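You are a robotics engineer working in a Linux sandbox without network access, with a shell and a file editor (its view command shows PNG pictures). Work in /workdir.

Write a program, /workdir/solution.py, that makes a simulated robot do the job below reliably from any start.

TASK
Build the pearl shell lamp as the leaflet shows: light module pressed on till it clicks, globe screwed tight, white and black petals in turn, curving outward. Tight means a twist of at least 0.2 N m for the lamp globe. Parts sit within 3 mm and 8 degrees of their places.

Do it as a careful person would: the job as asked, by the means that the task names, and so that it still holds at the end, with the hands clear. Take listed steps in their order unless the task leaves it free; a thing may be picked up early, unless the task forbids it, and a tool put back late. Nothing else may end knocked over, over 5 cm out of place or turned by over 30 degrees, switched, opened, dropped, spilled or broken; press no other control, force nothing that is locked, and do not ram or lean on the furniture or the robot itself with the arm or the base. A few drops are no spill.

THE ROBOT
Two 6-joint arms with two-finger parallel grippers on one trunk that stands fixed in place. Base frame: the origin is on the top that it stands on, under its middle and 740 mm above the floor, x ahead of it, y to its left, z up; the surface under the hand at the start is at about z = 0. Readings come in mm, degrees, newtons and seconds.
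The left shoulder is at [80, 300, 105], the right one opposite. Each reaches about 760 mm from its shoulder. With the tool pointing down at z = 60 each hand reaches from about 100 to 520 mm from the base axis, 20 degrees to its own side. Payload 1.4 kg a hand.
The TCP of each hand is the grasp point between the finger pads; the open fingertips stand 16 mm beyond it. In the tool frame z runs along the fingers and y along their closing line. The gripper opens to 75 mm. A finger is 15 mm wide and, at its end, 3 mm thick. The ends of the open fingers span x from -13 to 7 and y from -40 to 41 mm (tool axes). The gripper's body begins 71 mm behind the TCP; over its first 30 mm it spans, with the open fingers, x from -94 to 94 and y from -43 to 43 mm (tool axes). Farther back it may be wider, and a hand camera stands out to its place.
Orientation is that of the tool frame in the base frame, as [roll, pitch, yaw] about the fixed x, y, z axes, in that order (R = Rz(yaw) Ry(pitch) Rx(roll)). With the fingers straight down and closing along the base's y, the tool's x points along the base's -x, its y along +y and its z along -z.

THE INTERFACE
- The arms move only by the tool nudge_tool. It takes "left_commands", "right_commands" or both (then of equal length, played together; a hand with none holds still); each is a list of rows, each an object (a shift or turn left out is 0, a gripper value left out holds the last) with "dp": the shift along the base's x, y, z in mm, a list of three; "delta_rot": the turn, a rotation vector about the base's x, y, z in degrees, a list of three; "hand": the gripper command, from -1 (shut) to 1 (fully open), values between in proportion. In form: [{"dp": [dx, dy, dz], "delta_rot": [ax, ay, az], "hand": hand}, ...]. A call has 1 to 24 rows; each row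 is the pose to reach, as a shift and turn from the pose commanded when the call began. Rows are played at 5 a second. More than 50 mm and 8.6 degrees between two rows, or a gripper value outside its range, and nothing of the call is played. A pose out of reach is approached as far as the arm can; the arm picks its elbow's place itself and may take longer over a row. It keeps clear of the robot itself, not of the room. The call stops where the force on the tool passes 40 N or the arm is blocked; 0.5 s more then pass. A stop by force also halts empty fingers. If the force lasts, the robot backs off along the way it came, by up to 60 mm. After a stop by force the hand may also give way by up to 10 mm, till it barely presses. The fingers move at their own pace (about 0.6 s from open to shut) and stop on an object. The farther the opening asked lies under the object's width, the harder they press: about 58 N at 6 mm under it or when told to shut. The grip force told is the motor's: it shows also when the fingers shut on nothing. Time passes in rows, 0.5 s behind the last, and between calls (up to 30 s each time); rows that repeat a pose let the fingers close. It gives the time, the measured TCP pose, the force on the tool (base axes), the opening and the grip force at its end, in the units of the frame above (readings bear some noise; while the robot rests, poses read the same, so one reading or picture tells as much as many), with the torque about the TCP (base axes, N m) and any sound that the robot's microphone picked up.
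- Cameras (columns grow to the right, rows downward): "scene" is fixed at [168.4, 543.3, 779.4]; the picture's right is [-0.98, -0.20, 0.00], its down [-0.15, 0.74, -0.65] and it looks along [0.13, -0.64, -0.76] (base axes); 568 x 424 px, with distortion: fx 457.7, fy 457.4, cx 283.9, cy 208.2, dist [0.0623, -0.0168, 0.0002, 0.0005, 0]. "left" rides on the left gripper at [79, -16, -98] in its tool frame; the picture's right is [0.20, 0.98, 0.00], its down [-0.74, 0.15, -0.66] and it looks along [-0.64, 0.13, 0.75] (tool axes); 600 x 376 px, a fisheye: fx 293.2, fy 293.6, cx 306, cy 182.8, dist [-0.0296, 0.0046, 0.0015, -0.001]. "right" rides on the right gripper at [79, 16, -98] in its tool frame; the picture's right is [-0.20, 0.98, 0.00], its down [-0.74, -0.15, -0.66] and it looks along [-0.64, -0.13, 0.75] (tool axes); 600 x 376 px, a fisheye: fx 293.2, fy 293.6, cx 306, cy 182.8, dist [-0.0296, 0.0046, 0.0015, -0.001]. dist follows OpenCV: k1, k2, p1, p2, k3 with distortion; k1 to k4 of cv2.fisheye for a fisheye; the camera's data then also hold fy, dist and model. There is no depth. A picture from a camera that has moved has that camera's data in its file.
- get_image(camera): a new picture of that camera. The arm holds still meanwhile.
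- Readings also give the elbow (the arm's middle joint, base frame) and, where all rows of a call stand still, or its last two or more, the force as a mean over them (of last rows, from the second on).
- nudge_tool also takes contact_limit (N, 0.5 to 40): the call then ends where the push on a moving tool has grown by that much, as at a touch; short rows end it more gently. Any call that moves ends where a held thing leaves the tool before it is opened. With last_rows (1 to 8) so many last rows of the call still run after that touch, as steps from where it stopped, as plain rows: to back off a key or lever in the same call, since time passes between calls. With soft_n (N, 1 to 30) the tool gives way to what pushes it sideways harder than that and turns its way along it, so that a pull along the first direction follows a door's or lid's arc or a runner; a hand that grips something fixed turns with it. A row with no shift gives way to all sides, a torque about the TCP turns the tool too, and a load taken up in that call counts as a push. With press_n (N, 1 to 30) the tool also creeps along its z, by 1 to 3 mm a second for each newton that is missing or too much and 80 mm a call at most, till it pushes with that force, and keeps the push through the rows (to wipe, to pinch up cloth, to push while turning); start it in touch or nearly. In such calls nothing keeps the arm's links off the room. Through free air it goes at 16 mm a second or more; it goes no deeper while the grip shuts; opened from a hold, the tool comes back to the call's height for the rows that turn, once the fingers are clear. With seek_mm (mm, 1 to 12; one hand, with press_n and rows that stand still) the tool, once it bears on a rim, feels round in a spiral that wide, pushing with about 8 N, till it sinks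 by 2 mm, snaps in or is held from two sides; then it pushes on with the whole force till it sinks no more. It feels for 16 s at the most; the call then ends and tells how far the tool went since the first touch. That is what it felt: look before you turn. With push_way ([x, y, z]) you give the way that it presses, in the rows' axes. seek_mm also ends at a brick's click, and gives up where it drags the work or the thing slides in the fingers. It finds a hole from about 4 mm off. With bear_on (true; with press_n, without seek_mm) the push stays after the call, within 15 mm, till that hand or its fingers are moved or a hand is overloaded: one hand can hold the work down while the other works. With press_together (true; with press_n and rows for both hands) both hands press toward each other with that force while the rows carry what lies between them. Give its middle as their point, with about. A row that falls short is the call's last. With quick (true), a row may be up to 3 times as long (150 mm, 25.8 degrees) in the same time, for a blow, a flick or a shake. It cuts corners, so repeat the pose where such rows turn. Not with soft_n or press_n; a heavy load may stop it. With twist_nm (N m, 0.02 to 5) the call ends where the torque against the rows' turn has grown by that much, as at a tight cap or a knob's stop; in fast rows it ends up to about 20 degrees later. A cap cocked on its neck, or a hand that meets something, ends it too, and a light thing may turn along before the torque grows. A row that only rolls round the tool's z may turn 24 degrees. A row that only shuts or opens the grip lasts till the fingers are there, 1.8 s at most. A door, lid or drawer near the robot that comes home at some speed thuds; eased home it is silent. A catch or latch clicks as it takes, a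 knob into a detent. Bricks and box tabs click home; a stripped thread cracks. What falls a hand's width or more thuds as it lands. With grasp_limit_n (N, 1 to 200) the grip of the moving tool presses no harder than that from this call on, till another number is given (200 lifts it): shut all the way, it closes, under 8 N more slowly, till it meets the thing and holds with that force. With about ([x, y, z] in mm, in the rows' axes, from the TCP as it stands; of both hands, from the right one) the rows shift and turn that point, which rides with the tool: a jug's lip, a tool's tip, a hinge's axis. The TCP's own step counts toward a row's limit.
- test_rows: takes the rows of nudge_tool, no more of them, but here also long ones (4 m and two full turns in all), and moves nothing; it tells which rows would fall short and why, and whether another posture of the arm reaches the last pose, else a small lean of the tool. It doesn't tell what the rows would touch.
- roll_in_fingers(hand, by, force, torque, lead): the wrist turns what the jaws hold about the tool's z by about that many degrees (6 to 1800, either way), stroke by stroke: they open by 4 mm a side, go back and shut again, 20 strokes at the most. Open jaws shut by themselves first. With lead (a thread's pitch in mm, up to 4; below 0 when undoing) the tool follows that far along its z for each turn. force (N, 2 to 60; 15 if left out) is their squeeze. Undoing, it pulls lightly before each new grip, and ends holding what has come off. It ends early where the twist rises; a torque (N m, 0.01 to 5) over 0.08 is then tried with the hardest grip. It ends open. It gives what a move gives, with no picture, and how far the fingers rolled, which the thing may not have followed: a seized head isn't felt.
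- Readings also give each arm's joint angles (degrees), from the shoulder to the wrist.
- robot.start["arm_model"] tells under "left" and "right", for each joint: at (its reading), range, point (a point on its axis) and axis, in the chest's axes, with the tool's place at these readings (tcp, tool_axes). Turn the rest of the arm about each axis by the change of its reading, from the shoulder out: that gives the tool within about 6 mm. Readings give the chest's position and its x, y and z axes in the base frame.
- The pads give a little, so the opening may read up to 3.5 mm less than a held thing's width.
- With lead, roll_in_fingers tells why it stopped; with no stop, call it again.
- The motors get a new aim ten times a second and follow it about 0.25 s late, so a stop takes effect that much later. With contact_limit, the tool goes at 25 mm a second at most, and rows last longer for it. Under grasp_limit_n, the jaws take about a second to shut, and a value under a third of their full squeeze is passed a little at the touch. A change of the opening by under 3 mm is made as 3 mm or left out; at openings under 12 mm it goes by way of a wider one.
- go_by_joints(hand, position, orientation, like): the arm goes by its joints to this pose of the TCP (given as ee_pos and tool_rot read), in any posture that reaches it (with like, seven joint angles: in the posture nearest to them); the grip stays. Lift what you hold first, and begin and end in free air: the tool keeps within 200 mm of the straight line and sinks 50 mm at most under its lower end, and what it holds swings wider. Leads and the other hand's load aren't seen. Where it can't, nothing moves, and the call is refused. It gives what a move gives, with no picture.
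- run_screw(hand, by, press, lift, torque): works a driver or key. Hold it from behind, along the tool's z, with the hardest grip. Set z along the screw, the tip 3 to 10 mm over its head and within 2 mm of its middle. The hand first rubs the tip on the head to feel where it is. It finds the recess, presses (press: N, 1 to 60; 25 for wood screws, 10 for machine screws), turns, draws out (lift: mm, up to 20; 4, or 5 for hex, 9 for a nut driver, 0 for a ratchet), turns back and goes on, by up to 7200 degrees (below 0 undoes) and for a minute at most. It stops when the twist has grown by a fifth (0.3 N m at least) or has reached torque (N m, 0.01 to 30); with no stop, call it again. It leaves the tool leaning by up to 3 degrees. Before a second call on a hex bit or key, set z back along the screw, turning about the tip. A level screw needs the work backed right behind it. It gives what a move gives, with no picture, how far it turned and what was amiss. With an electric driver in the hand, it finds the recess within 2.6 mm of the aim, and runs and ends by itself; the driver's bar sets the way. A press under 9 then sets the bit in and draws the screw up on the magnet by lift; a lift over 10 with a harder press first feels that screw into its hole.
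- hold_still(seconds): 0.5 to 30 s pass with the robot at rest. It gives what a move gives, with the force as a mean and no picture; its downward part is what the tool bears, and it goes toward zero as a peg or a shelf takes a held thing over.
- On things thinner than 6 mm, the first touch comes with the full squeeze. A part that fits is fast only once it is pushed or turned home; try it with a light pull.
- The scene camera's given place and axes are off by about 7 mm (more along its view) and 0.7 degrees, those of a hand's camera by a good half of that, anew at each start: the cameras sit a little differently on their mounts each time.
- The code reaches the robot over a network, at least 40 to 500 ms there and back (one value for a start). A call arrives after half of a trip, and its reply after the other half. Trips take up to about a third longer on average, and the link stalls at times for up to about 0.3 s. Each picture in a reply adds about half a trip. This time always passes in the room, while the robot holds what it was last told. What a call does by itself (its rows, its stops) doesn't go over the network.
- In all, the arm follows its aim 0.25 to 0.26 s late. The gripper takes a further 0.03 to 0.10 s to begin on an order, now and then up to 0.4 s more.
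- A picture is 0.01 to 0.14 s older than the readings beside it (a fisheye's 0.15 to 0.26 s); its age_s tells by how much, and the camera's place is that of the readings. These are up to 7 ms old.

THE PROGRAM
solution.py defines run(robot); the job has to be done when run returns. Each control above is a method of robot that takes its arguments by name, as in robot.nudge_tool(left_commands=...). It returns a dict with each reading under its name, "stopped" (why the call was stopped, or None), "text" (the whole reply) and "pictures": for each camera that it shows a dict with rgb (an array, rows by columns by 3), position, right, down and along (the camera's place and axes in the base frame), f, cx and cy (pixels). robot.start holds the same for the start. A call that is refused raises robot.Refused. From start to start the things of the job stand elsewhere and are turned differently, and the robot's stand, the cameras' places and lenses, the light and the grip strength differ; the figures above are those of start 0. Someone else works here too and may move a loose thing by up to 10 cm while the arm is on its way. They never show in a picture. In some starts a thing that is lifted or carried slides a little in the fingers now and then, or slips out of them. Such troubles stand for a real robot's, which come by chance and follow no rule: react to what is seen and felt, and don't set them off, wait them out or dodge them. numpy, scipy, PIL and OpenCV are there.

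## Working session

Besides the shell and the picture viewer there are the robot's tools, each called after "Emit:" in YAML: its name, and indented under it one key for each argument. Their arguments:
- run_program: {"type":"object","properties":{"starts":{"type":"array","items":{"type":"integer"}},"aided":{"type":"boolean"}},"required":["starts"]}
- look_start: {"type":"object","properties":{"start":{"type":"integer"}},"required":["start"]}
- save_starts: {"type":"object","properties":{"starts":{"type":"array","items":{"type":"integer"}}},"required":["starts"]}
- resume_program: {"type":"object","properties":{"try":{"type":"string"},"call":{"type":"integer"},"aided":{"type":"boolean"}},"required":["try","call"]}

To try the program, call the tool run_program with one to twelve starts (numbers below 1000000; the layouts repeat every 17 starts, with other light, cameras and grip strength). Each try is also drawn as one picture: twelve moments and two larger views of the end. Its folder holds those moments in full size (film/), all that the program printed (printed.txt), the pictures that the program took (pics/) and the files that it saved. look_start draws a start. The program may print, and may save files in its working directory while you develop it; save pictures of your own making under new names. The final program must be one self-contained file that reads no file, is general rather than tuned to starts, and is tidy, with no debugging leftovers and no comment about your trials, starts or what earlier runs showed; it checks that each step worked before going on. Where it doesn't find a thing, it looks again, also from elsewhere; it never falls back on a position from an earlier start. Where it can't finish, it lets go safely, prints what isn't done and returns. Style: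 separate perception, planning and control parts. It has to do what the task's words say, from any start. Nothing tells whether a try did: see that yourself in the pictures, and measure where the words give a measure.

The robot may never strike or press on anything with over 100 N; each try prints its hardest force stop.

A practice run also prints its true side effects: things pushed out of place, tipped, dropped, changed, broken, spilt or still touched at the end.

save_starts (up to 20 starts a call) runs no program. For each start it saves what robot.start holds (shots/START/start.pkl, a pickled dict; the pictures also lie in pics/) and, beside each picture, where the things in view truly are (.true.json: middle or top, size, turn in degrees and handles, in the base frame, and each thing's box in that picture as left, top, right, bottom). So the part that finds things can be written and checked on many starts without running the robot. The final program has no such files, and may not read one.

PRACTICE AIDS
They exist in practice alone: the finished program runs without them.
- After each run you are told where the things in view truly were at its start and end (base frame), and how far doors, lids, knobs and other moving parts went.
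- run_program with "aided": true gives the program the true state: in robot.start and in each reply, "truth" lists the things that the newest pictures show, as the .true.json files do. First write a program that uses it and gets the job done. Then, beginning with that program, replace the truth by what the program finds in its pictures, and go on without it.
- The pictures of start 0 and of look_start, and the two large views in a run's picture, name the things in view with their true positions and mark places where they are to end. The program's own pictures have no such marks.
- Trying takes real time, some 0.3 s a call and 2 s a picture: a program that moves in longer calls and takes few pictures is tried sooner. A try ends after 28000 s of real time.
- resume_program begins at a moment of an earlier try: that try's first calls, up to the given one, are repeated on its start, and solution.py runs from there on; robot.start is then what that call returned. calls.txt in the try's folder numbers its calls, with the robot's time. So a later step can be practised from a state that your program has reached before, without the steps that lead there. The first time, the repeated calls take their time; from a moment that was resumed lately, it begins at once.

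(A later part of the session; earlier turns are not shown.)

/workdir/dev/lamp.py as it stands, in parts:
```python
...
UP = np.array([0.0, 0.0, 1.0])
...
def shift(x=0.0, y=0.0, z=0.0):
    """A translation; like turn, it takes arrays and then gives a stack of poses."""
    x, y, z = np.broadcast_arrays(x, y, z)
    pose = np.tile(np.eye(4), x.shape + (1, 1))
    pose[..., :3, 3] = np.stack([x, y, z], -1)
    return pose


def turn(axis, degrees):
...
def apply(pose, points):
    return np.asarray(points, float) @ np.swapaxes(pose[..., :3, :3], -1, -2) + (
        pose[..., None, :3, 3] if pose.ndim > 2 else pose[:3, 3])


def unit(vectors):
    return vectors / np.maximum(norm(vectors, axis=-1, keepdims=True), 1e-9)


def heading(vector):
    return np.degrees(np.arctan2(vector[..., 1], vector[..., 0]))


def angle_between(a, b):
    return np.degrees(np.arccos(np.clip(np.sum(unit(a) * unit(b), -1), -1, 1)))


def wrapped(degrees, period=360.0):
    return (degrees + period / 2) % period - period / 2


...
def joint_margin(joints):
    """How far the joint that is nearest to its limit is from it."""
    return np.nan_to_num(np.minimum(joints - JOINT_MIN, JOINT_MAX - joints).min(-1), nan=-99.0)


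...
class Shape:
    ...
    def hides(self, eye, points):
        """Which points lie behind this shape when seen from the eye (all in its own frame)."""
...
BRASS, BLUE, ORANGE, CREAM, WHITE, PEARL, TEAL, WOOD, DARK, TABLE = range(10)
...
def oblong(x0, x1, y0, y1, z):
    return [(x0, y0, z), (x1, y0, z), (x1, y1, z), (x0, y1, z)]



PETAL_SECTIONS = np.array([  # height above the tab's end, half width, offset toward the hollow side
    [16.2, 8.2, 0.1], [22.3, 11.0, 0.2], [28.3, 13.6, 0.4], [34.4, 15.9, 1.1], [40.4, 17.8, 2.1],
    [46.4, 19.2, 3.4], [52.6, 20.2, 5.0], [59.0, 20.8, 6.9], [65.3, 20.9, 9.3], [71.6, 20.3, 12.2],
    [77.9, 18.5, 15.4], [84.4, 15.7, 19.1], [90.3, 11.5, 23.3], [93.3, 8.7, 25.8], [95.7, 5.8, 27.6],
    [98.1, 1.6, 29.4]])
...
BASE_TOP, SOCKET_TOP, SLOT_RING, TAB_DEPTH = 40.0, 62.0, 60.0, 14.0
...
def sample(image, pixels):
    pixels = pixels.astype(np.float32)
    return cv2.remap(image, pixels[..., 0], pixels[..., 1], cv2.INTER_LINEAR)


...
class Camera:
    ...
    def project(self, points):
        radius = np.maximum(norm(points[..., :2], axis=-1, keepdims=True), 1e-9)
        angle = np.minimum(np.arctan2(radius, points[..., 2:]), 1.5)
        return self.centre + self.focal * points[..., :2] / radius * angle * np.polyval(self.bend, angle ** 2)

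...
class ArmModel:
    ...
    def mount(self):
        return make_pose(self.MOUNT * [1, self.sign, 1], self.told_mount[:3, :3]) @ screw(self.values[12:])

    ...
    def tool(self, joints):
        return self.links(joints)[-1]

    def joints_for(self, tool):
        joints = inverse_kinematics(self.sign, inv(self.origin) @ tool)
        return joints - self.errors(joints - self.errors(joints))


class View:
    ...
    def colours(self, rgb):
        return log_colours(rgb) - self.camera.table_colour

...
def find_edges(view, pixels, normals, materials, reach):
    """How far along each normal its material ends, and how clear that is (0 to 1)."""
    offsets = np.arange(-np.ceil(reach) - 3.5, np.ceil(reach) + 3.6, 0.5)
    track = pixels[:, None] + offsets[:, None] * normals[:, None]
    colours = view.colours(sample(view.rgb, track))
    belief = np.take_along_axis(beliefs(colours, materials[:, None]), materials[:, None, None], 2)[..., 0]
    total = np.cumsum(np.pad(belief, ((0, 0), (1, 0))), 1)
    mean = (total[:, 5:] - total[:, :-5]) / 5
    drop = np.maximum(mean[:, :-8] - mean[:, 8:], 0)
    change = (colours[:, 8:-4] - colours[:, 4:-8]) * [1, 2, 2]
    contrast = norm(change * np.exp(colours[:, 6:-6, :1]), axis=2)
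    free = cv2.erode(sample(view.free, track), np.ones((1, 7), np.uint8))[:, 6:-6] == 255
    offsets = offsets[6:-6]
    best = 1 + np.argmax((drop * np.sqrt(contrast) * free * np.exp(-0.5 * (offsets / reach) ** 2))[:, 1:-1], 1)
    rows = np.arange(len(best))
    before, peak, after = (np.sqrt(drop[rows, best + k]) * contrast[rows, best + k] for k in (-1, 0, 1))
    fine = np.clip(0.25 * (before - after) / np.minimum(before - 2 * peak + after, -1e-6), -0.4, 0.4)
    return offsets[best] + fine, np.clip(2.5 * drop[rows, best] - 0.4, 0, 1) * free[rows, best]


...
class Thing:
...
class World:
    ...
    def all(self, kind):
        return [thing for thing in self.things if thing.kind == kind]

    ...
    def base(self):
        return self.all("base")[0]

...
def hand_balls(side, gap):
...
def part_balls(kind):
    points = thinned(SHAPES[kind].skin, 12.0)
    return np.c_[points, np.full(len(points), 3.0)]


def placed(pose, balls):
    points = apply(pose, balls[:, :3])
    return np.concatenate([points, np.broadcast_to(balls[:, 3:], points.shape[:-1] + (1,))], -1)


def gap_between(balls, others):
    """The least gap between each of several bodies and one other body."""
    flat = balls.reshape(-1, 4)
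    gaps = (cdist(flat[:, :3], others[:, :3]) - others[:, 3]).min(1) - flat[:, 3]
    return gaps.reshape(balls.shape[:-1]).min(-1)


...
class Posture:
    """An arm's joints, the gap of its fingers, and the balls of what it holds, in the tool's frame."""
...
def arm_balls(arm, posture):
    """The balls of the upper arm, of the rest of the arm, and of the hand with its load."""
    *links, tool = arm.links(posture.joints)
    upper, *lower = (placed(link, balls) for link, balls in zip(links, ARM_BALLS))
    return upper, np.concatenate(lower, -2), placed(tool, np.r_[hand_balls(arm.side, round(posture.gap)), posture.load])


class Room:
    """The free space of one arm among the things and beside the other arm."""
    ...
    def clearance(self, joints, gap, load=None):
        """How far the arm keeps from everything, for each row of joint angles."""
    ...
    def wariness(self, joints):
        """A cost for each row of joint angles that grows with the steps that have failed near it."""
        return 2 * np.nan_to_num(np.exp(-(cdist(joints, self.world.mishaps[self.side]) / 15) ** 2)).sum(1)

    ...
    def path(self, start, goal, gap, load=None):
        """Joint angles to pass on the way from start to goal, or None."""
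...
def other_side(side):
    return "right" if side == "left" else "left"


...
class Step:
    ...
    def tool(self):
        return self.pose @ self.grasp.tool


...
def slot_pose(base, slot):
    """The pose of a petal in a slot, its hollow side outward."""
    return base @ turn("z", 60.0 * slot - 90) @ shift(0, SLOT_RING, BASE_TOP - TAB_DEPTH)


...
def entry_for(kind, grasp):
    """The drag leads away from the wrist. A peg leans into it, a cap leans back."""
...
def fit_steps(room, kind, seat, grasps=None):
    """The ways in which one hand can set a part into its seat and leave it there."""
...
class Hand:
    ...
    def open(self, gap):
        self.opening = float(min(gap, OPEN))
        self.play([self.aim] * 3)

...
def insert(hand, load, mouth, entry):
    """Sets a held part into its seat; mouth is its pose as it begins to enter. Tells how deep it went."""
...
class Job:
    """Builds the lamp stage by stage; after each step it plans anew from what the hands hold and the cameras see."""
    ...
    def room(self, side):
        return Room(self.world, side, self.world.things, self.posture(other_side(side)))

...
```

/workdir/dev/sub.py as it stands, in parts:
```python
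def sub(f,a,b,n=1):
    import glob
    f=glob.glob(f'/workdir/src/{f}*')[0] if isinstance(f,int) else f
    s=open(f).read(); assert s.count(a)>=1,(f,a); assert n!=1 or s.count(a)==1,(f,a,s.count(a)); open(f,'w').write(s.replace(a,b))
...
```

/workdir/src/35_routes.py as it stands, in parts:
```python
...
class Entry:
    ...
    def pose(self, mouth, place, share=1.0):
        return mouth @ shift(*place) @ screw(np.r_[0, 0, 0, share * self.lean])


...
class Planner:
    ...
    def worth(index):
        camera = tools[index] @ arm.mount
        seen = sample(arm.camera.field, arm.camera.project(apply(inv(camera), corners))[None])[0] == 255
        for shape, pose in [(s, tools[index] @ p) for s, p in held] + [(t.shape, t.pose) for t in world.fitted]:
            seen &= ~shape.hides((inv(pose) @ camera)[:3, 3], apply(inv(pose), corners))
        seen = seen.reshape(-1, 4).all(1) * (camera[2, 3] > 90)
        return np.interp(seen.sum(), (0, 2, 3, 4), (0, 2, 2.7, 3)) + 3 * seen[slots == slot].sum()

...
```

```bash
cd /workdir; ls -d runs/045*; grep -n "fitted white\|load other" runs/045*/out.txt | grep -v "battery\|module" | cut -c1-170 | head -40; cat dev/dots.py; cat dev/ev.py; cat dev/sheet.py; cat build.sh
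```

```text
runs/045_start136
runs/045_start138
runs/045_start139
runs/045_start142
runs/045_start143
runs/045_start144
runs/045_start149
runs/045_start150
runs/045_start138/out.txt:59:[256 495s]   load other True 1 seen 0.75 q 0.84 step [ 0.9 -0.7 -0.3 -0.4 -0.7 0.5] sd [1.7 1. 1.5 0.6 0.6 0.9] truth [277.0, 14.0, 169.0] ti
runs/045_start139/out.txt:62:[249 519s]   load other True 1 seen 0.72 q 0.94 step [ 0.6 -1.5 -0.7 -0.8 -0.9 0.4] sd [1.9 1.2 1.5 0.7 0.7 0.8] truth [325.0, -54.0, 153.0] 
runs/045_start139/out.txt:70:[270 555s]   fitted white petal False seen 0.84 m 0.38 truth [408.0, 50.0, 74.0] tilt 4 err [-1.8 -5. 1. ] dtilt -4.0
runs/045_start139/out.txt:72:[274 561s]   fitted white petal False seen 0.82 m 0.46 truth [408.0, 50.0, 74.0] tilt 4 err [-1.8 -5. 1. ] dtilt -4.0
runs/045_start139/out.txt:74:[278 568s]   fitted white petal False seen 0.65 m 0.47 truth [408.0, 50.0, 74.0] tilt 4 err [-1.8 -5. 1. ] dtilt -4.0
runs/045_start139/out.txt:76:[283 580s]   fitted white petal False seen 0.74 m 0.45 truth [408.0, 50.0, 74.0] tilt 4 err [-1.8 -5. 1. ] dtilt -4.0
runs/045_start139/out.txt:78:[288 590s]   fitted white petal False seen 0.88 m 0.40 truth [408.0, 50.0, 74.0] tilt 4 err [-1.8 -5. 1. ] dtilt -4.0
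runs/045_start139/out.txt:89:[332 682s]   load other True 1 seen 0.72 q 0.79 step [-0.3 -0.1 0.5 -0.2 -0.1 0.2] sd [1.9 1.3 1.5 0.8 0.7 0.9] truth [339.0, 94.0, 168.0] ti
runs/045_start139/out.txt:98:[361 731s]   fitted white petal [-0.6 -0.5 -0.7 -2.8 0.6 -3.4] seen 0.82 m 0.55 truth [301.0, -24.0, 74.0] tilt 4 err [ 2.4 -0.9 1. ] dtilt -
runs/045_start139/out.txt:111:[403 808s]   load other True 1 seen 0.72 q 0.99 step [ 1. -0.1 0. -0.1 -0.8 0.4] sd [1.9 1.3 1.5 0.8 0.7 0.8] truth [262.0, 49.0, 154.0] til
runs/045_start142/out.txt:63:[265 562s]   load other True 1 seen 0.73 q 0.94 step [ 1.1 -1.2 0.1 -0.9 -0.8 0.2] sd [1.9 1.2 1.5 0.7 0.7 0.8] truth [297.0, 63.0, 153.0] ti
runs/045_start143/out.txt:59:[248 473s]   load other True 1 seen 0.69 q 0.90 step [-1. -0.6 0.3 -0.6 0.7 -0.3] sd [1.9 1.3 1.5 0.8 0.7 0.8] truth [263.0, 42.0, 162.0] til
runs/045_start143/out.txt:155:[527 880s]   fitted white petal False seen 0.85 m 0.43 truth [314.0, -49.0, 74.0] tilt 4 err [-0.4 -0.7 1. ] dtilt -4.0
runs/045_start143/out.txt:157:[530 883s]   fitted white petal False seen 0.76 m 0.41 truth [314.0, -49.0, 74.0] tilt 4 err [-0.4 -0.7 1. ] dtilt -4.0
runs/045_start143/out.txt:159:[533 888s]   fitted white petal False seen 0.85 m 0.46 truth [314.0, -49.0, 74.0] tilt 4 err [-0.4 -0.7 1. ] dtilt -4.0
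runs/045_start143/out.txt:161:[539 902s]   fitted white petal False seen 0.89 m 0.39 truth [314.0, -49.0, 74.0] tilt 4 err [-0.4 -0.7 1. ] dtilt -4.0
runs/045_start143/out.txt:163:[543 909s]   fitted white petal False seen 0.77 m 0.36 truth [314.0, -49.0, 74.0] tilt 4 err [-0.4 -0.7 1. ] dtilt -4.0
runs/045_start143/out.txt:182:[598 1010s]   load other True 1 seen 0.72 q 0.75 step [-3.6 -1.5 -0.6 -0.8 1.6 -0.8] sd [1.6 1. 1.5 0.6 0.6 0.9] truth [291.0, 12.0, 179.0] 
runs/045_start143/out.txt:191:[622 1050s]   fitted white petal [ 0.5 -1.4 -0.6 -4. 0. -1.3] seen 0.85 m 0.57 truth [189.0, -85.0, 74.0] tilt 4 err [3.1 1.9 1. ] dtilt -4.
runs/045_start144/out.txt:116:[345 702s]   load other True 1 seen 0.70 q 0.94 step [-0.3 -1.4 -0.2 -0.9 -0.4 0.1] sd [1.9 1.2 1.5 0.7 0.7 0.8] truth [264.0, -19.0, 140.0]
runs/045_start149/out.txt:61:[175 350s]   load other True 1 seen 0.65 q 0.84 step [ 0. 1. 0. 1.5 -0. 0. ] sd [0.3 1. 0.8 0.7 0.3 0.3] truth [373.0, -58.0, 158.0] tilt 38 
runs/045_start150/out.txt:71:[270 574s]   load other True 1 seen 0.71 q 0.92 step [ 1.7 -0.5 0.5 -0.5 -0.9 0.2] sd [1.9 1.2 1.5 0.7 0.7 0.8] truth [288.0, 11.0, 133.0] ti
from ev import *
def dots(v,S,T,others=(),k=3,size=300):
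    t=outline_terms(v,S,T,2.5,others); im=cv2.resize(v.rgb,None,fx=k,fy=k,interpolation=cv2.INTER_CUBIC)
    if t:
      for p,m,c in zip(v.camera.project(apply(T,t[0])),t[2],t[3]):
        cv2.circle(im,tuple(np.round((p+.5)*k-.5).astype(int)),2,(0,255,0) if c>.3 and abs(m)<1.5 else (255,0,0) if c<=.3 else (0,80,255),-1)
    c=v.camera.project(apply(T,S.middle))*k; x=int(np.clip(c[0]-size/2,0,im.shape[1]-size)); y=int(np.clip(c[1]-size/2,0,im.shape[0]-size))
    return np.ascontiguousarray(im[y:y+size,x:x+size][::-1,::-1])
if __name__=='__main__':
    ims=[]
    for a in sys.argv[1:]:
        run,ns=a.split(':'); R=Run(run)
        for n in map(int,ns.split(',')):
            v=R.view(n); E=[e for e in R.ev if e['n']==n and e['k']=='thing']; e=E[-1]
            ims.append(dots(v,SHAPES[e['kind']],e['after'],[(SHAPES[x['kind']],x['after']) for x in E[:1] if x is not e]))
            S=SHAPES[e['kind']]; f=S.facing(inv(e['after'])[:3,3])&(S.materials!=BRASS); c=v.colours(sample(v.rgb,v.camera.project(apply(e['after'],S.centres[f]))[None])[0]); print(n,np.percentile(c,[20,50,80],axis=0).T.ravel())
    os.remove('/workdir/view/a.png'); lib.sheet(ims,4)
from wrap import *
import lib
np.set_printoptions(precision=2,suppress=True,linewidth=220)
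class Run:
    def __init__(s,run):
        s.dir=glob.glob(f'/workdir/runs/{run}*')[0]; d=pickle.load(open(s.dir+'/log.pkl','rb')); s.log={n:(a,k,r) for n,a,k,r in d['log']}; s.ev=d['ev']; s.arms=d['arms']
    def view(s,n,gap=None):
        a,k,r=s.log[n]; h=k['camera']; p={**r['pic'],'rgb':cv2.imread(f'{s.dir}/v/{n}.png')[...,::-1].copy()}
        m=n
        while gap is None: m-=1; gap=s.log[m][2].get(h+'_finger_gap')
        v=View(s.arms[h],p,gap); v.raw=p['rgb']; v.mask_fingers(); v.even_light(); v.truth=r.get('truth'); return v
    def job(s,n): return pickle.load(open(f'{s.dir}/ck/{n}.pkl','rb'))
def over(v,items,k=3,size=(400,400),at=None,mask=False):
    im=cv2.resize(v.raw,None,fx=k,fy=k,interpolation=cv2.INTER_CUBIC)
    if mask: im[cv2.resize(v.free,None,fx=k,fy=k,interpolation=0)==0]//=2
    for shape,T,col in items:
        for u in v.camera.project(apply(T,shape.outline(inv(T)[:3,3])[0])): cv2.circle(im,tuple(np.round((u+.5)*k-.5).astype(int)),1,col,-1)
    c=(v.camera.project(apply(items[0][1],items[0][0].middle)) if at is None else np.array(at))*k
    x=int(np.clip(c[0]-size[0]/2,0,im.shape[1]-size[0])); y=int(np.clip(c[1]-size[1]/2,0,im.shape[0]-size[1]))
    return np.ascontiguousarray(im[y:y+size[1],x:x+size[0]][::-1,::-1])
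def tile(R,n,k=2,size=(400,400)):
    v=R.view(n); it=[]
    for e in R.ev:
        if e['n']!=n: continue
        if e['k']=='load': S=SHAPES[e['after'].kind]; it+=[(S,inv(e['camera'])@e['after'].pose,(255,0,0)),(S,inv(e['camera'])@e['before'].pose,(0,255,0))]
        else: it+=[(SHAPES[e['kind']],e['after'],(255,0,255))]
    im=over(v,it,k,size) if it else cv2.resize(v.raw[::-1,::-1],size); cv2.putText(im,str(n),(4,16),0,.55,(255,255,0),2); return im
if __name__=='__main__':
    k=float(sys.argv[1]); ims=[]
    for a in sys.argv[2:]:
        run,ns=a.split(':'); R=Run(run); ims+=[tile(R,int(n),k,(400,400) if k>1.1 else (int(600*k),int(376*k))) for n in ns.split(',')]
    if os.path.exists('/workdir/view/a.png'): os.remove('/workdir/view/a.png')
    lib.sheet(ims,min(len(ims),3 if k>1.1 or k<.8 else 2))
import sys,cv2,numpy as np,glob,os
# sheet.py out cols scale rot files...
out,cols,sc,rot=sys.argv[1],int(sys.argv[2]),float(sys.argv[3]),int(sys.argv[4])
ims=[]
for f in sys.argv[5:]:
    im=cv2.imread(f)
    if rot and 'scene' not in f: im=im[::-1,::-1].copy()
    im=cv2.resize(im,None,fx=sc,fy=sc,interpolation=cv2.INTER_CUBIC if sc>1 else cv2.INTER_AREA)
    cv2.putText(im,os.path.basename(f)[:-4],(5,18),0,0.55,(0,255,255),1,cv2.LINE_AA)
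    ims.append(im)
H=max(i.shape[0] for i in ims);W=max(i.shape[1] for i in ims)
ims=[cv2.copyMakeBorder(i,0,H-i.shape[0],0,W-i.shape[1],0) for i in ims]
while len(ims)%cols: ims.append(ims[0]*0)
cv2.imwrite(out,np.vstack([np.hstack(ims[k:k+cols]) for k in range(0,len(ims),cols)]))
#!/bin/bash
cat /workdir/src/*.py > /workdir/dev/lamp.py
```

```bash
cd /workdir; python3 dev/sheet.py view/a.png 3 0.8 1 runs/045_start139/v/{270,274,283,288}.png runs/045_start143/v/{533,543}.png
```

```text
(no output)
```

View /workdir/view/a.png

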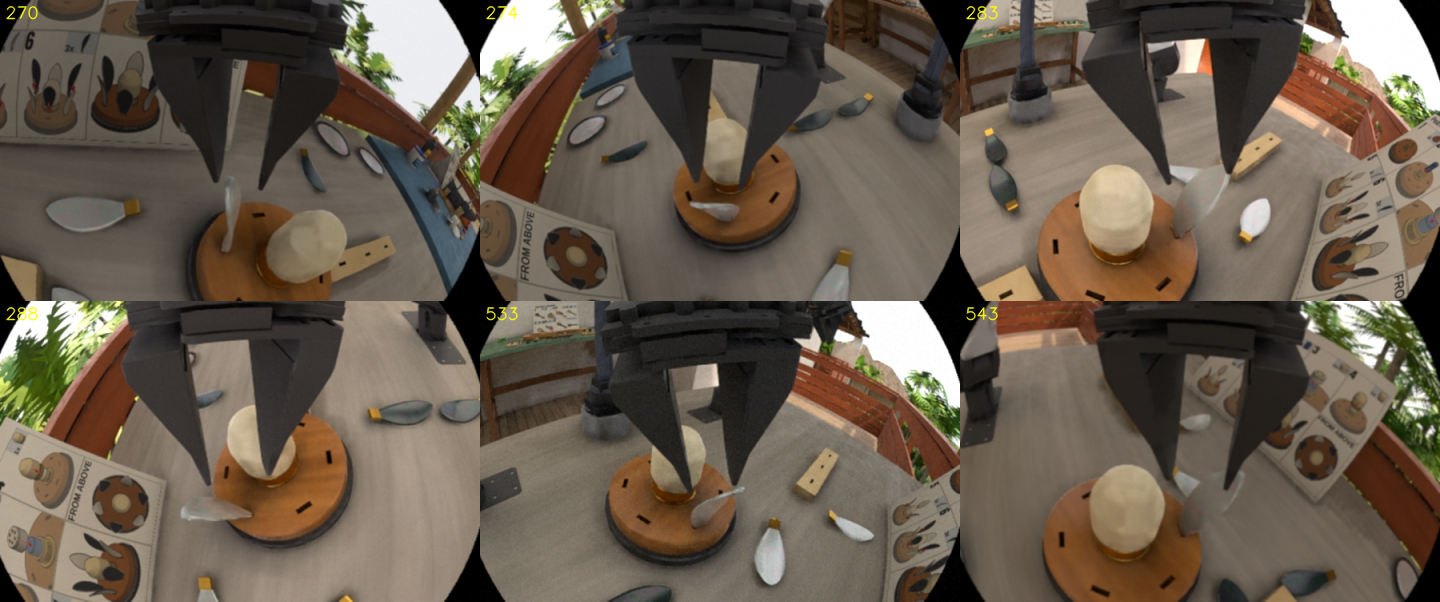

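```bash
cd /workdir; cat > dev/crop.py <<'E'
import sys,cv2,numpy as np
# crop.py k size cols run:n:x:y ...  (x,y in the rotated picture)
import glob
k,size,cols=float(sys.argv[1]),int(sys.argv[2]),int(sys.argv[3]); ims=[]
for a in sys.argv[4:]:
    run,n,x,y=a.split(':'); im=cv2.imread(glob.glob(f'/workdir/runs/{run}*')[0]+f'/v/{n}.png')[::-1,::-1]
    x=int(np.clip(int(x)-size//2,0,600-size)); y=int(np.clip(int(y)-size//2,0,376-size))
    im=np.clip(im[y:y+size,x:x+size]*1.4,0,255).astype(np.uint8); ims.append(cv2.resize(im,None,fx=k,fy=k,interpolation=cv2.INTER_CUBIC))
while len(ims)%cols: ims.append(ims[0]*0)
cv2.imwrite('/workdir/view/a.png',np.vstack([np.hstack(ims[i:i+cols]) for i in range(0,len(ims),cols)]))
E
python3 dev/crop.py 3 130 4 045_start139:283:300:250 045_start139:288:270:260 045_start143:533:290:260 045_start143:543:310:255 045_start139:269:290:260 045_start139:332:300:200 045_start143:248:300:200 045_start139:274:290:260
```

```text
[ WARN:0@0.028] global loadsave.cpp:275 findDecoder imread_('/workdir/runs/045_start139/v/269.png'): can't open/read file: check file path/integrity
Traceback (most recent call last):
  File "/workdir/dev/crop.py", line 6, in <module>
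    run,n,x,y=a.split(':'); im=cv2.imread(glob.glob(f'/workdir/runs/{run}*')[0]+f'/v/{n}.png')[::-1,::-1]
                               ~~~~~~~~~~~~~~~~~~~~~~~~~~~~~~~~~~~~~~~~~~~~~~~~~~~~~~~~~~~~~~~^^^^^^^^^^^
TypeError: 'NoneType' object is not subscriptable
```

View /workdir/view/a.png

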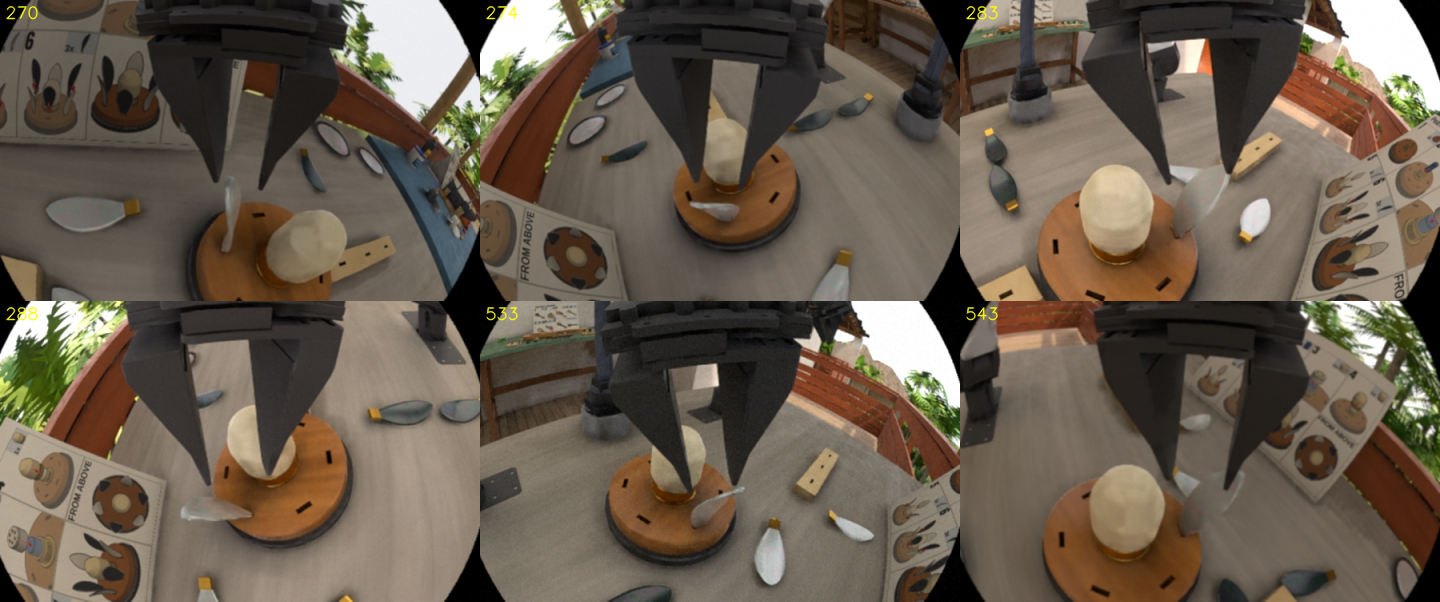

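```bash
cd /workdir; python3 dev/crop.py 2.6 130 4 045_start139:283:300:250 045_start139:288:270:260 045_start143:533:290:260 045_start143:543:310:255 045_start139:270:290:260 045_start139:332:300:200 045_start143:248:300:200 045_start139:274:290:260 && echo ok
```

```text
ok
```

View /workdir/view/a.png

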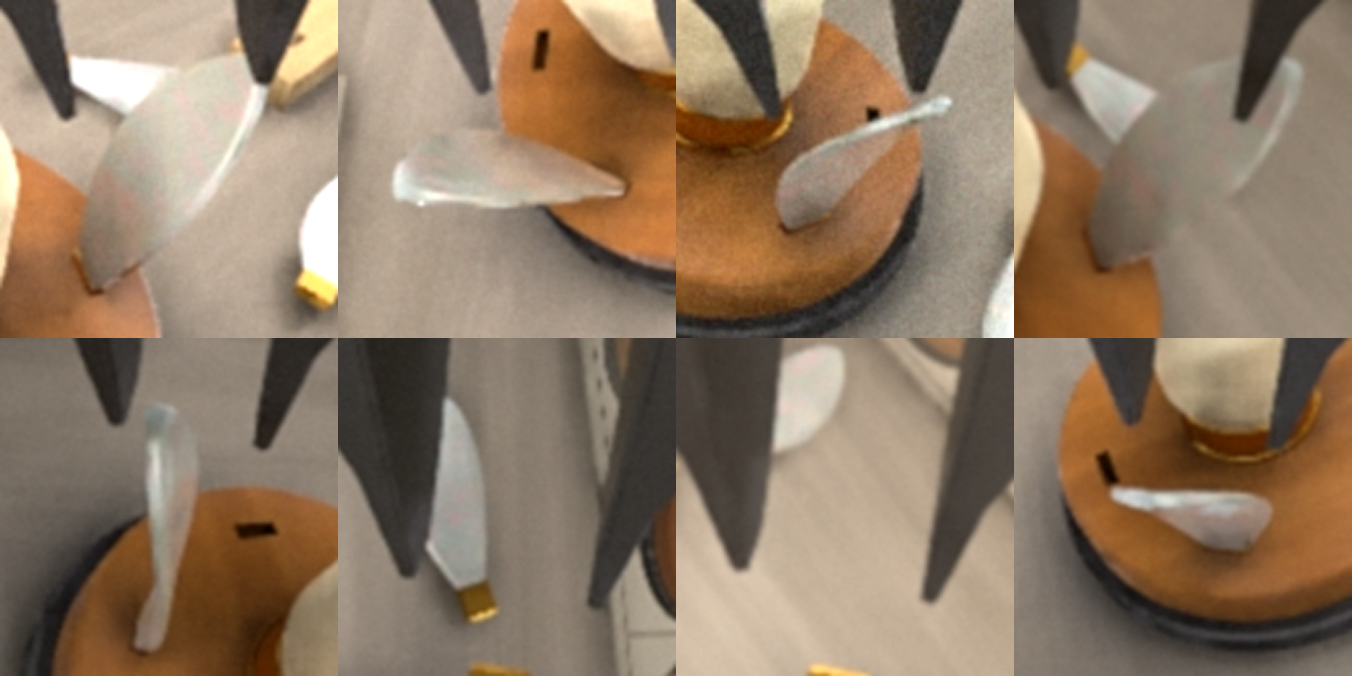

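```bash
cd /workdir; cat dev/sub.py
cat > /tmp/e1.py <<'E'
import sys; sys.path.insert(0,'/workdir/dev')
from sub import *
sub(20,'''    total = np.cumsum(np.pad(belief, ((0, 0), (1, 0))), 1)
    mean = (total[:, 5:] - total[:, :-5]) / 5
    drop = np.maximum(mean[:, :-8] - mean[:, 8:], 0)
''','''    pale = np.clip(1 - (colours[..., 1] - colours[..., 2]) / 0.55, 0, 1) * (colours[..., 0] > -0.9)
    total = np.cumsum(np.pad([belief, pale * (materials[:, None] == PEARL)], ((0, 0), (0, 0), (1, 0))), 2)
    mean = (total[..., 5:] - total[..., :-5]) / 5
    drop = np.maximum(mean[..., :-8] - mean[..., 8:], 0).max(0)
''')
sub(20,'''    """How far along each normal its material ends, and how clear that is (0 to 1)."""''','''    """How far along each normal its material ends, and how clear that is (0 to 1).

    Pearl takes on the tints around it, so its edge also shows where the colour gets warmer.
    """''')
open('/workdir/src/35_routes.py','a').write('''

def in_sight(eyes, points, balls):
    """For each eye, which points no ball hides."""
    rays, offsets = points - eyes[:, None], balls[:, :3] - eyes[:, None]
    lengths = norm(rays, axis=2, keepdims=True)
    along = np.clip(rays / lengths @ offsets.swapaxes(1, 2), 0, lengths)
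    beside = np.sum(offsets ** 2, 2)[:, None] - 2 * along * (rays / lengths @ offsets.swapaxes(1, 2)) + along ** 2
    return (beside > balls[:, 3] ** 2).all(2)


def watch_posts(room, kind, mouth, petal, holder):
    """Joint angles from which the free hand's camera sees a slot and the foot of a petal over it, with their worth.

    holder are the balls of the other arm in the postures that it will have, the first with the petal at this pose.
    """
    world, arm = room.world, room.arm
    random, tries, target = np.random.default_rng(3), 8000, mouth[:3, 3] + 15 * UP
    bearing = heading(target - [60, 300 * arm.sign, 0]) + random.uniform(-80, 80, tries)
    tools = (turn("z", bearing) @ turn("y", 180 - random.uniform(-10, 85, tries))
             @ turn("z", random.uniform(-115, 115, tries)))
    rays = unit(random.uniform([-0.55, -0.6, 1], [-0.35, 0.6, 1], (tries, 3))) * random.uniform(170, 380, (tries, 1))
    tools = shift(*target) @ tools @ shift(*(-rays - arm.mount[:3, 3]).T)
    joints, eyes = arm.joints_for(tools), (tools @ arm.mount)[:, :3, 3]
    usable = np.flatnonzero((joint_margin(joints) > 6) & (abs(angle_between(eyes - target, UP) - 42) < 22))[:700]
    rim = apply(petal, [(way * half, y, z) for z, half, y in PETAL_SECTIONS[:7] for way in (1, -1)])
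    slots = apply(world.base.pose @ turn("z", 60.0 * np.array(world.open_slots)), [[SLOT_RING, 0, BASE_TOP]])[:, 0]
    points = np.r_[rim, apply(mouth, oblong(-9, 9, -4, 4, 0)), slots]
    tip = part_balls(kind)[part_balls(kind)[:, 2] > 68]
    things = np.concatenate([placed(t.pose, part_balls(t.kind)) for t in world.fitted] + [placed(petal, tip)])
    blockers = np.r_[things + [0, 0, 0, 4], holder[0]]
    worths = []
    for chunk in np.array_split(usable, 20):
        seen = in_sight(eyes[chunk], points, blockers)
        seen &= sample(arm.camera.field, arm.camera.project(apply(inv(tools[chunk] @ arm.mount), points))) == 255
        seen &= [in_sight(arm.mount[None, :3, 3], own, hand_balls(arm.side, 0)[:-3])[0]
                 for own in apply(inv(tools[chunk]), points)]
        rays = rim - eyes[chunk, None]
        behind = rim + rays * (BASE_TOP - rim[:, 2:]) / rays[..., 2:] - world.base.pose[:3, 3]
        clear = np.where((norm(behind[..., :2], axis=2) < 78) | (kind == "black petal"), 1, 0.25)
        slot = seen[:, 14:18].all(1) + 0.15 * np.minimum(seen[:, 18:].sum(1), 3) + 0.1
        worths.append(np.mean(seen[:, :14] * clear, 1) * slot * 200 / norm(eyes[chunk] - target, axis=1))
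    worths = np.concatenate(worths) / (1 + room.wariness(joints[usable]))
    best = np.argsort(-worths)[:200]
    joints, eyes, worths = joints[usable[best]], eyes[usable[best]], worths[best]
    own = np.concatenate(arm_balls(arm, Posture(joints, 0)), 1)
    free = (room.clearance(joints, 0) > 20) & (gap_between(own, np.concatenate(holder)) > 28)
    return joints[free], unit(eyes[free] - target), worths[free]
''')
E
python3 /tmp/e1.py; ./build.sh; cat dev/plan2.py | head -40; ls dev/worlds runs/045_start139/ck
```

```text
def sub(f,a,b,n=1):
    import glob
    f=glob.glob(f'/workdir/src/{f}*')[0] if isinstance(f,int) else f
    s=open(f).read(); assert s.count(a)>=1,(f,a); assert n!=1 or s.count(a)==1,(f,a,s.count(a)); open(f,'w').write(s.replace(a,b))
def cut(f,a,b,new):
    """replace from start of a up to (not including) b"""
    import glob
    f=glob.glob(f'/workdir/src/{f}*')[0] if isinstance(f,int) else f
    s=open(f).read(); assert s.count(a)==1,(f,a,s.count(a)); i=s.index(a); j=s.index(b,i+1) if b else len(s); open(f,'w').write(s[:i]+new+s[j:])
from plan1 import *
for L in map(int,sys.argv[1:]):
    W=world(L); print(L,'base',W.base.pose[:2,3],'racks',[(t.pose[:2,3],round(heading(t.pose[:,0]))) for t in W.all('rack')],'wall',W.free_ahead)
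    for t in W.things:
        if is_petal(t.kind):
            o=[]
            for h in SIDES:
                S=pick_steps(Room(W,h,W.things),t.kind,t.pose); S2=pick_steps(Room(W,h,[t]),t.kind,t.pose); o.append((len(S),round(min([s.cost for s in S]+[99]),1),len(S2)))
            print('  ',t.kind[:5],'tab',apply(t.pose,[0,0,7]),'z',t.pose[:3,2].round(2)*100,'y',t.pose[2,1].round(2),'x',t.pose[2,0].round(2),o)
dev/worlds:
world102.pkl
world103.pkl
world104.pkl
world105.pkl
world106.pkl
world107.pkl
world108.pkl
world109.pkl
world110.pkl
world111.pkl
world112.pkl
world113.pkl

runs/045_start139/ck:
0.pkl
107.pkl
117.pkl
129.pkl
150.pkl
222.pkl
233.pkl
251.pkl
288.pkl
303.pkl
317.pkl
334.pkl
361.pkl
370.pkl
376.pkl
387.pkl
405.pkl
42.pkl
429.pkl
447.pkl
466.pkl
483.pkl
505.pkl
52.pkl
520.pkl
537.pkl
552.pkl
570.pkl
588.pkl
604.pkl
621.pkl
639.pkl
655.pkl
67.pkl
671.pkl
688.pkl
705.pkl
721.pkl
738.pkl
756.pkl
757.pkl
79.pkl
97.pkl
```

```bash
cd /workdir; cat dev/plan1.py | head -30; cat > dev/plan5.py <<'E'
from plan1 import *
def lit(W,slots=()):
    b=W.base.pose; W.things=[t for t in W.things if t.kind in('base','rack')]
    for k,z in(('battery',40),('module',62),('globe',44)): W.things.append(Thing(k,b@shift(z=z),seat=shift(z=z)))
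    for s in slots: W.things.append(Thing('white petal',slot_pose(b,s),seat=slot_pose(np.eye(4),s)))
if __name__=='__main__':
  for L in map(int,sys.argv[1:]):
    W=world(L); print(L,'base',W.base.pose[:2,3].round())
    for s in range(6):
      for kind,sl in(('white petal',[(s+2)%6,(s+4)%6]),('black petal',[k for k in range(6) if k!=s])):
        lit(W,sl); o=''
        for h in SIDES:
            S=fit_steps(Room(W,h,W.things),kind,slot_pose(W.base.pose,s))
            if not S: o+=' | '+' '*40; continue
            st=min(S,key=lambda s:s.cost); e=entry_for(kind,st.grasp); mouth=st.pose@shift(z=14); P=e.pose(mouth,e.landing+10*UP)
            arm=W.arms[h]; hb=[np.concatenate(arm_balls(arm,Posture(arm.joints_for(T),4))) for T in(P@st.grasp.tool,shift(z=15)@P@st.grasp.tool,st.tool,st.tool@shift(z=-50))]
            t=time.time(); J,D,w=watch_posts(Room(W,other_side(h),W.things),kind,mouth,P,hb); t=time.time()-t
            if len(w):
                d=mouth[:3,:3].T@D[0]; w2=w*np.sin(np.radians(np.minimum(angle_between(D,D[0]),60))); k=w2.argmax()
                o+=f' | {h[0]} c{st.cost:4.1f} n{len(w):3d} w{w[0]:.2f} az{wrapped(heading(d)-90):4.0f} el{90-angle_between(d,UP):3.0f} w2 {w[k]:.2f}@{angle_between(D[k],D[0]):3.0f} {t:.1f}s'
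            else: o+=f' | {h[0]} c{st.cost:4.1f} none'+' '*28
        print(f' s{s} az{heading(slot_pose(W.base.pose,s)[:,1]):4.0f} {kind[0]}',o)
E
export OMP_NUM_THREADS=1 OPENBLAS_NUM_THREADS=1; cd dev; python3 plan5.py 8 2 6
```

```text
from ds import *
import time,json
np.set_printoptions(precision=1,suppress=True,linewidth=220)
def world(L):
    st=pickle.load(open(f'/workdir/shots/{L}/start.pkl','rb')); W=World(st)
    if L<12: W.things=pickle.load(open(f'/workdir/dev/worlds/world{102+L}.pkl','rb'))
    return W
def show(s): return None if s is None else f"{s.action} {s.side[0]} {s.cost:.1f}"
def carry(W,t,seats):
    t0=time.time(); P=Planner(W,t.kind,seats); s=P.from_table(t.pose); o=[show(s)]; W.things.remove(t); like=t.pose
    for i in range(6):
        if s is None or s.action=='fit': break
        if s.action=='lay':
            t=Thing(t.kind,s.pose); W.things.append(t); s=Planner(W,t.kind,seats).from_table(t.pose); W.things.remove(t)
        else: s=Planner(W,t.kind,seats).from_hand(s.side,s.grasp,like)
        o.append(show(s))
    print('  ',t.kind[:5],o,'%.1fs'%(time.time()-t0)); return s
if __name__=='__main__':
  for L in map(int,sys.argv[1:]):
    W=world(L); B=W.base.pose; print(L,B[:2,3])
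    for k in ('battery','module','globe'):
        seat=B@shift(z=SEATS[k][1]); carry(W,W.all(k)[0],[(seat,0)]); W.things.append(Thing(k,seat))
    for k,slots in (('white petal',[0,2,4]),('black petal',[1,3,5])):
        for t in W.all(k):
            seats=[(slot_pose(B,i),0) for i in slots]; s=carry(W,t,seats); i=0 if s is None or s.seat is None else [norm(x[0]-s.seat)<1 for x in seats].index(True)
            W.things.append(Thing(k,seats[i][0])); slots.pop(i)
8 base [393. 248.]
 s0 az -16 w  |                                          | r c12.3 n 47 w0.79 az  90 el 42 w2 0.58@ 72 0.3s
 s0 az -16 b  |                                          | r c13.4 n 46 w1.07 az 135 el 45 w2 0.93@ 68 0.2s
 s1 az  44 w  | l c 3.8 n124 w0.47 az-124 el 47 w2 0.24@ 77 0.1s |                                         
 s1 az  44 b  | l c 3.8 n114 w0.97 az-126 el 44 w2 0.76@ 77 0.1s |                                         
 s2 az 104 w  | l c 1.3 n 96 w0.83 az 115 el 57 w2 0.61@ 38 0.1s |                                         
 s2 az 104 b  | l c 1.3 n 98 w1.01 az 120 el 53 w2 0.59@ 22 0.2s |                                         
 s3 az 164 w  | l c 1.0 n 15 w1.22 az  44 el 33 w2 0.95@ 23 0.2s | r c10.4 n 19 w1.69 az -50 el 58 w2 1.41@ 39 0.2s
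 s3 az 164 b  | l c 1.0 n 17 w1.34 az  44 el 33 w2 1.23@ 29 0.2s | r c10.4 n 11 w1.45 az -11 el 30 w2 1.30@ 33 0.2s
 s4 az-136 w  | l c 1.2 none                             |                                         
 s4 az-136 b  | l c 1.2 n  3 w1.16 az -30 el 27 w2 1.14@ 17 0.3s |                                         
 s5 az -76 w  | l c 2.9 n  2 w1.08 az -26 el 38 w2 1.00@ 10 0.2s | r c 4.4 n  2 w0.49 az-122 el 47 w2 0.46@ 11 0.2s
 s5 az -76 b  | l c 2.9 none                             | r c 4.4 n  7 w0.96 az-129 el 38 w2 0.85@ 10 0.2s
2 base [171. -78.]
 s0 az -71 w  |                                          | r c 1.3 n 14 w0.38 az 135 el 45 w2 0.25@ 27 0.2s
 s0 az -71 b  |                                          | r c 1.3 n 11 w1.01 az 135 el 45 w2 0.88@ 16 0.2s
 s1 az -11 w  | l c 3.1 n  3 w1.14 az -81 el 41 w2 0.94@ 23 0.2s | r c 2.4 n 15 w1.02 az  78 el 44 w2 0.61@ 23 0.2s
 s1 az -11 b  | l c 3.1 n  8 w1.47 az-113 el 48 w2 1.37@ 45 0.2s | r c 2.4 n 24 w1.46 az 132 el 39 w2 1.04@ 53 0.3s
 s2 az  49 w  | l c 1.3 n  5 w0.58 az-129 el 60 w2 0.38@ 33 0.2s |                                         
 s2 az  49 b  | l c 1.3 n 10 w1.32 az-132 el 41 w2 0.69@ 19 0.2s |                                         
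 s3 az 109 w  | l c 1.2 n  6 w0.91 az 111 el 56 w2 0.84@  7 0.2s |                                         
 s3 az 109 b  | l c 1.2 n  8 w1.10 az 129 el 41 w2 1.00@ 19 0.2s |                                         
 s4 az 169 w  |                                          |                                         
 s4 az 169 b  |                                          |                                         
 s5 az-131 w  |                                          | r c 1.2 n  2 w0.89 az-120 el 55 w2 0.59@  5 0.2s
 s5 az-131 b  |                                          | r c 1.2 n 10 w1.15 az-120 el 55 w2 0.85@ 18 0.2s
6 base [419.  17.]
 s0 az 169 w  | l c 1.0 none                             | r c 1.8 none                            
 s0 az 169 b  | l c 1.0 n  2 w1.28 az  42 el 28 w2 1.23@ 13 0.3s | r c 1.8 n  5 w1.24 az -73 el 26 w2 1.23@ 48 0.2s
 s1 az-131 w  | l c 1.9 n  2 w1.42 az  38 el 36 w2 1.24@  8 0.2s | r c 1.0 n  3 w1.16 az -39 el 32 w2 0.96@ 24 0.2s
 s1 az-131 b  | l c 1.9 n  2 w1.36 az  38 el 36 w2 1.23@ 40 0.2s | r c 1.0 n  2 w1.18 az -82 el 26 w2 1.14@  4 0.2s
 s2 az -71 w  |                                          | r c 1.8 n 36 w0.71 az-112 el 59 w2 0.28@ 29 0.2s
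 s2 az -71 b  |                                          | r c 1.8 n 49 w1.09 az-130 el 41 w2 0.69@ 21 0.2s
 s3 az -11 w  |                                          | r c 4.5 n 75 w0.84 az 124 el 56 w2 0.58@ 33 0.2s
 s3 az -11 b  |                                          | r c 4.5 n 64 w1.20 az 125 el 53 w2 0.97@ 33 0.3s
 s4 az  49 w  | l c 2.0 n 50 w0.70 az 135 el 60 w2 0.36@ 65 0.2s |                                         
 s4 az  49 b  | l c 2.0 n 59 w1.12 az 134 el 52 w2 0.91@ 62 0.2s |                                         
 s5 az 109 w  | l c 1.1 n 17 w0.89 az 110 el 56 w2 0.64@ 38 0.2s | r c 3.0 n  1 w1.19 az  12 el 43 w2 1.19@  0 0.2s
 s5 az 109 b  | l c 1.1 n 21 w1.08 az 135 el 49 w2 0.97@ 47 0.2s | r c 3.0 n  3 w1.24 az  -4 el 26 w2 1.18@ 48 0.2s
```

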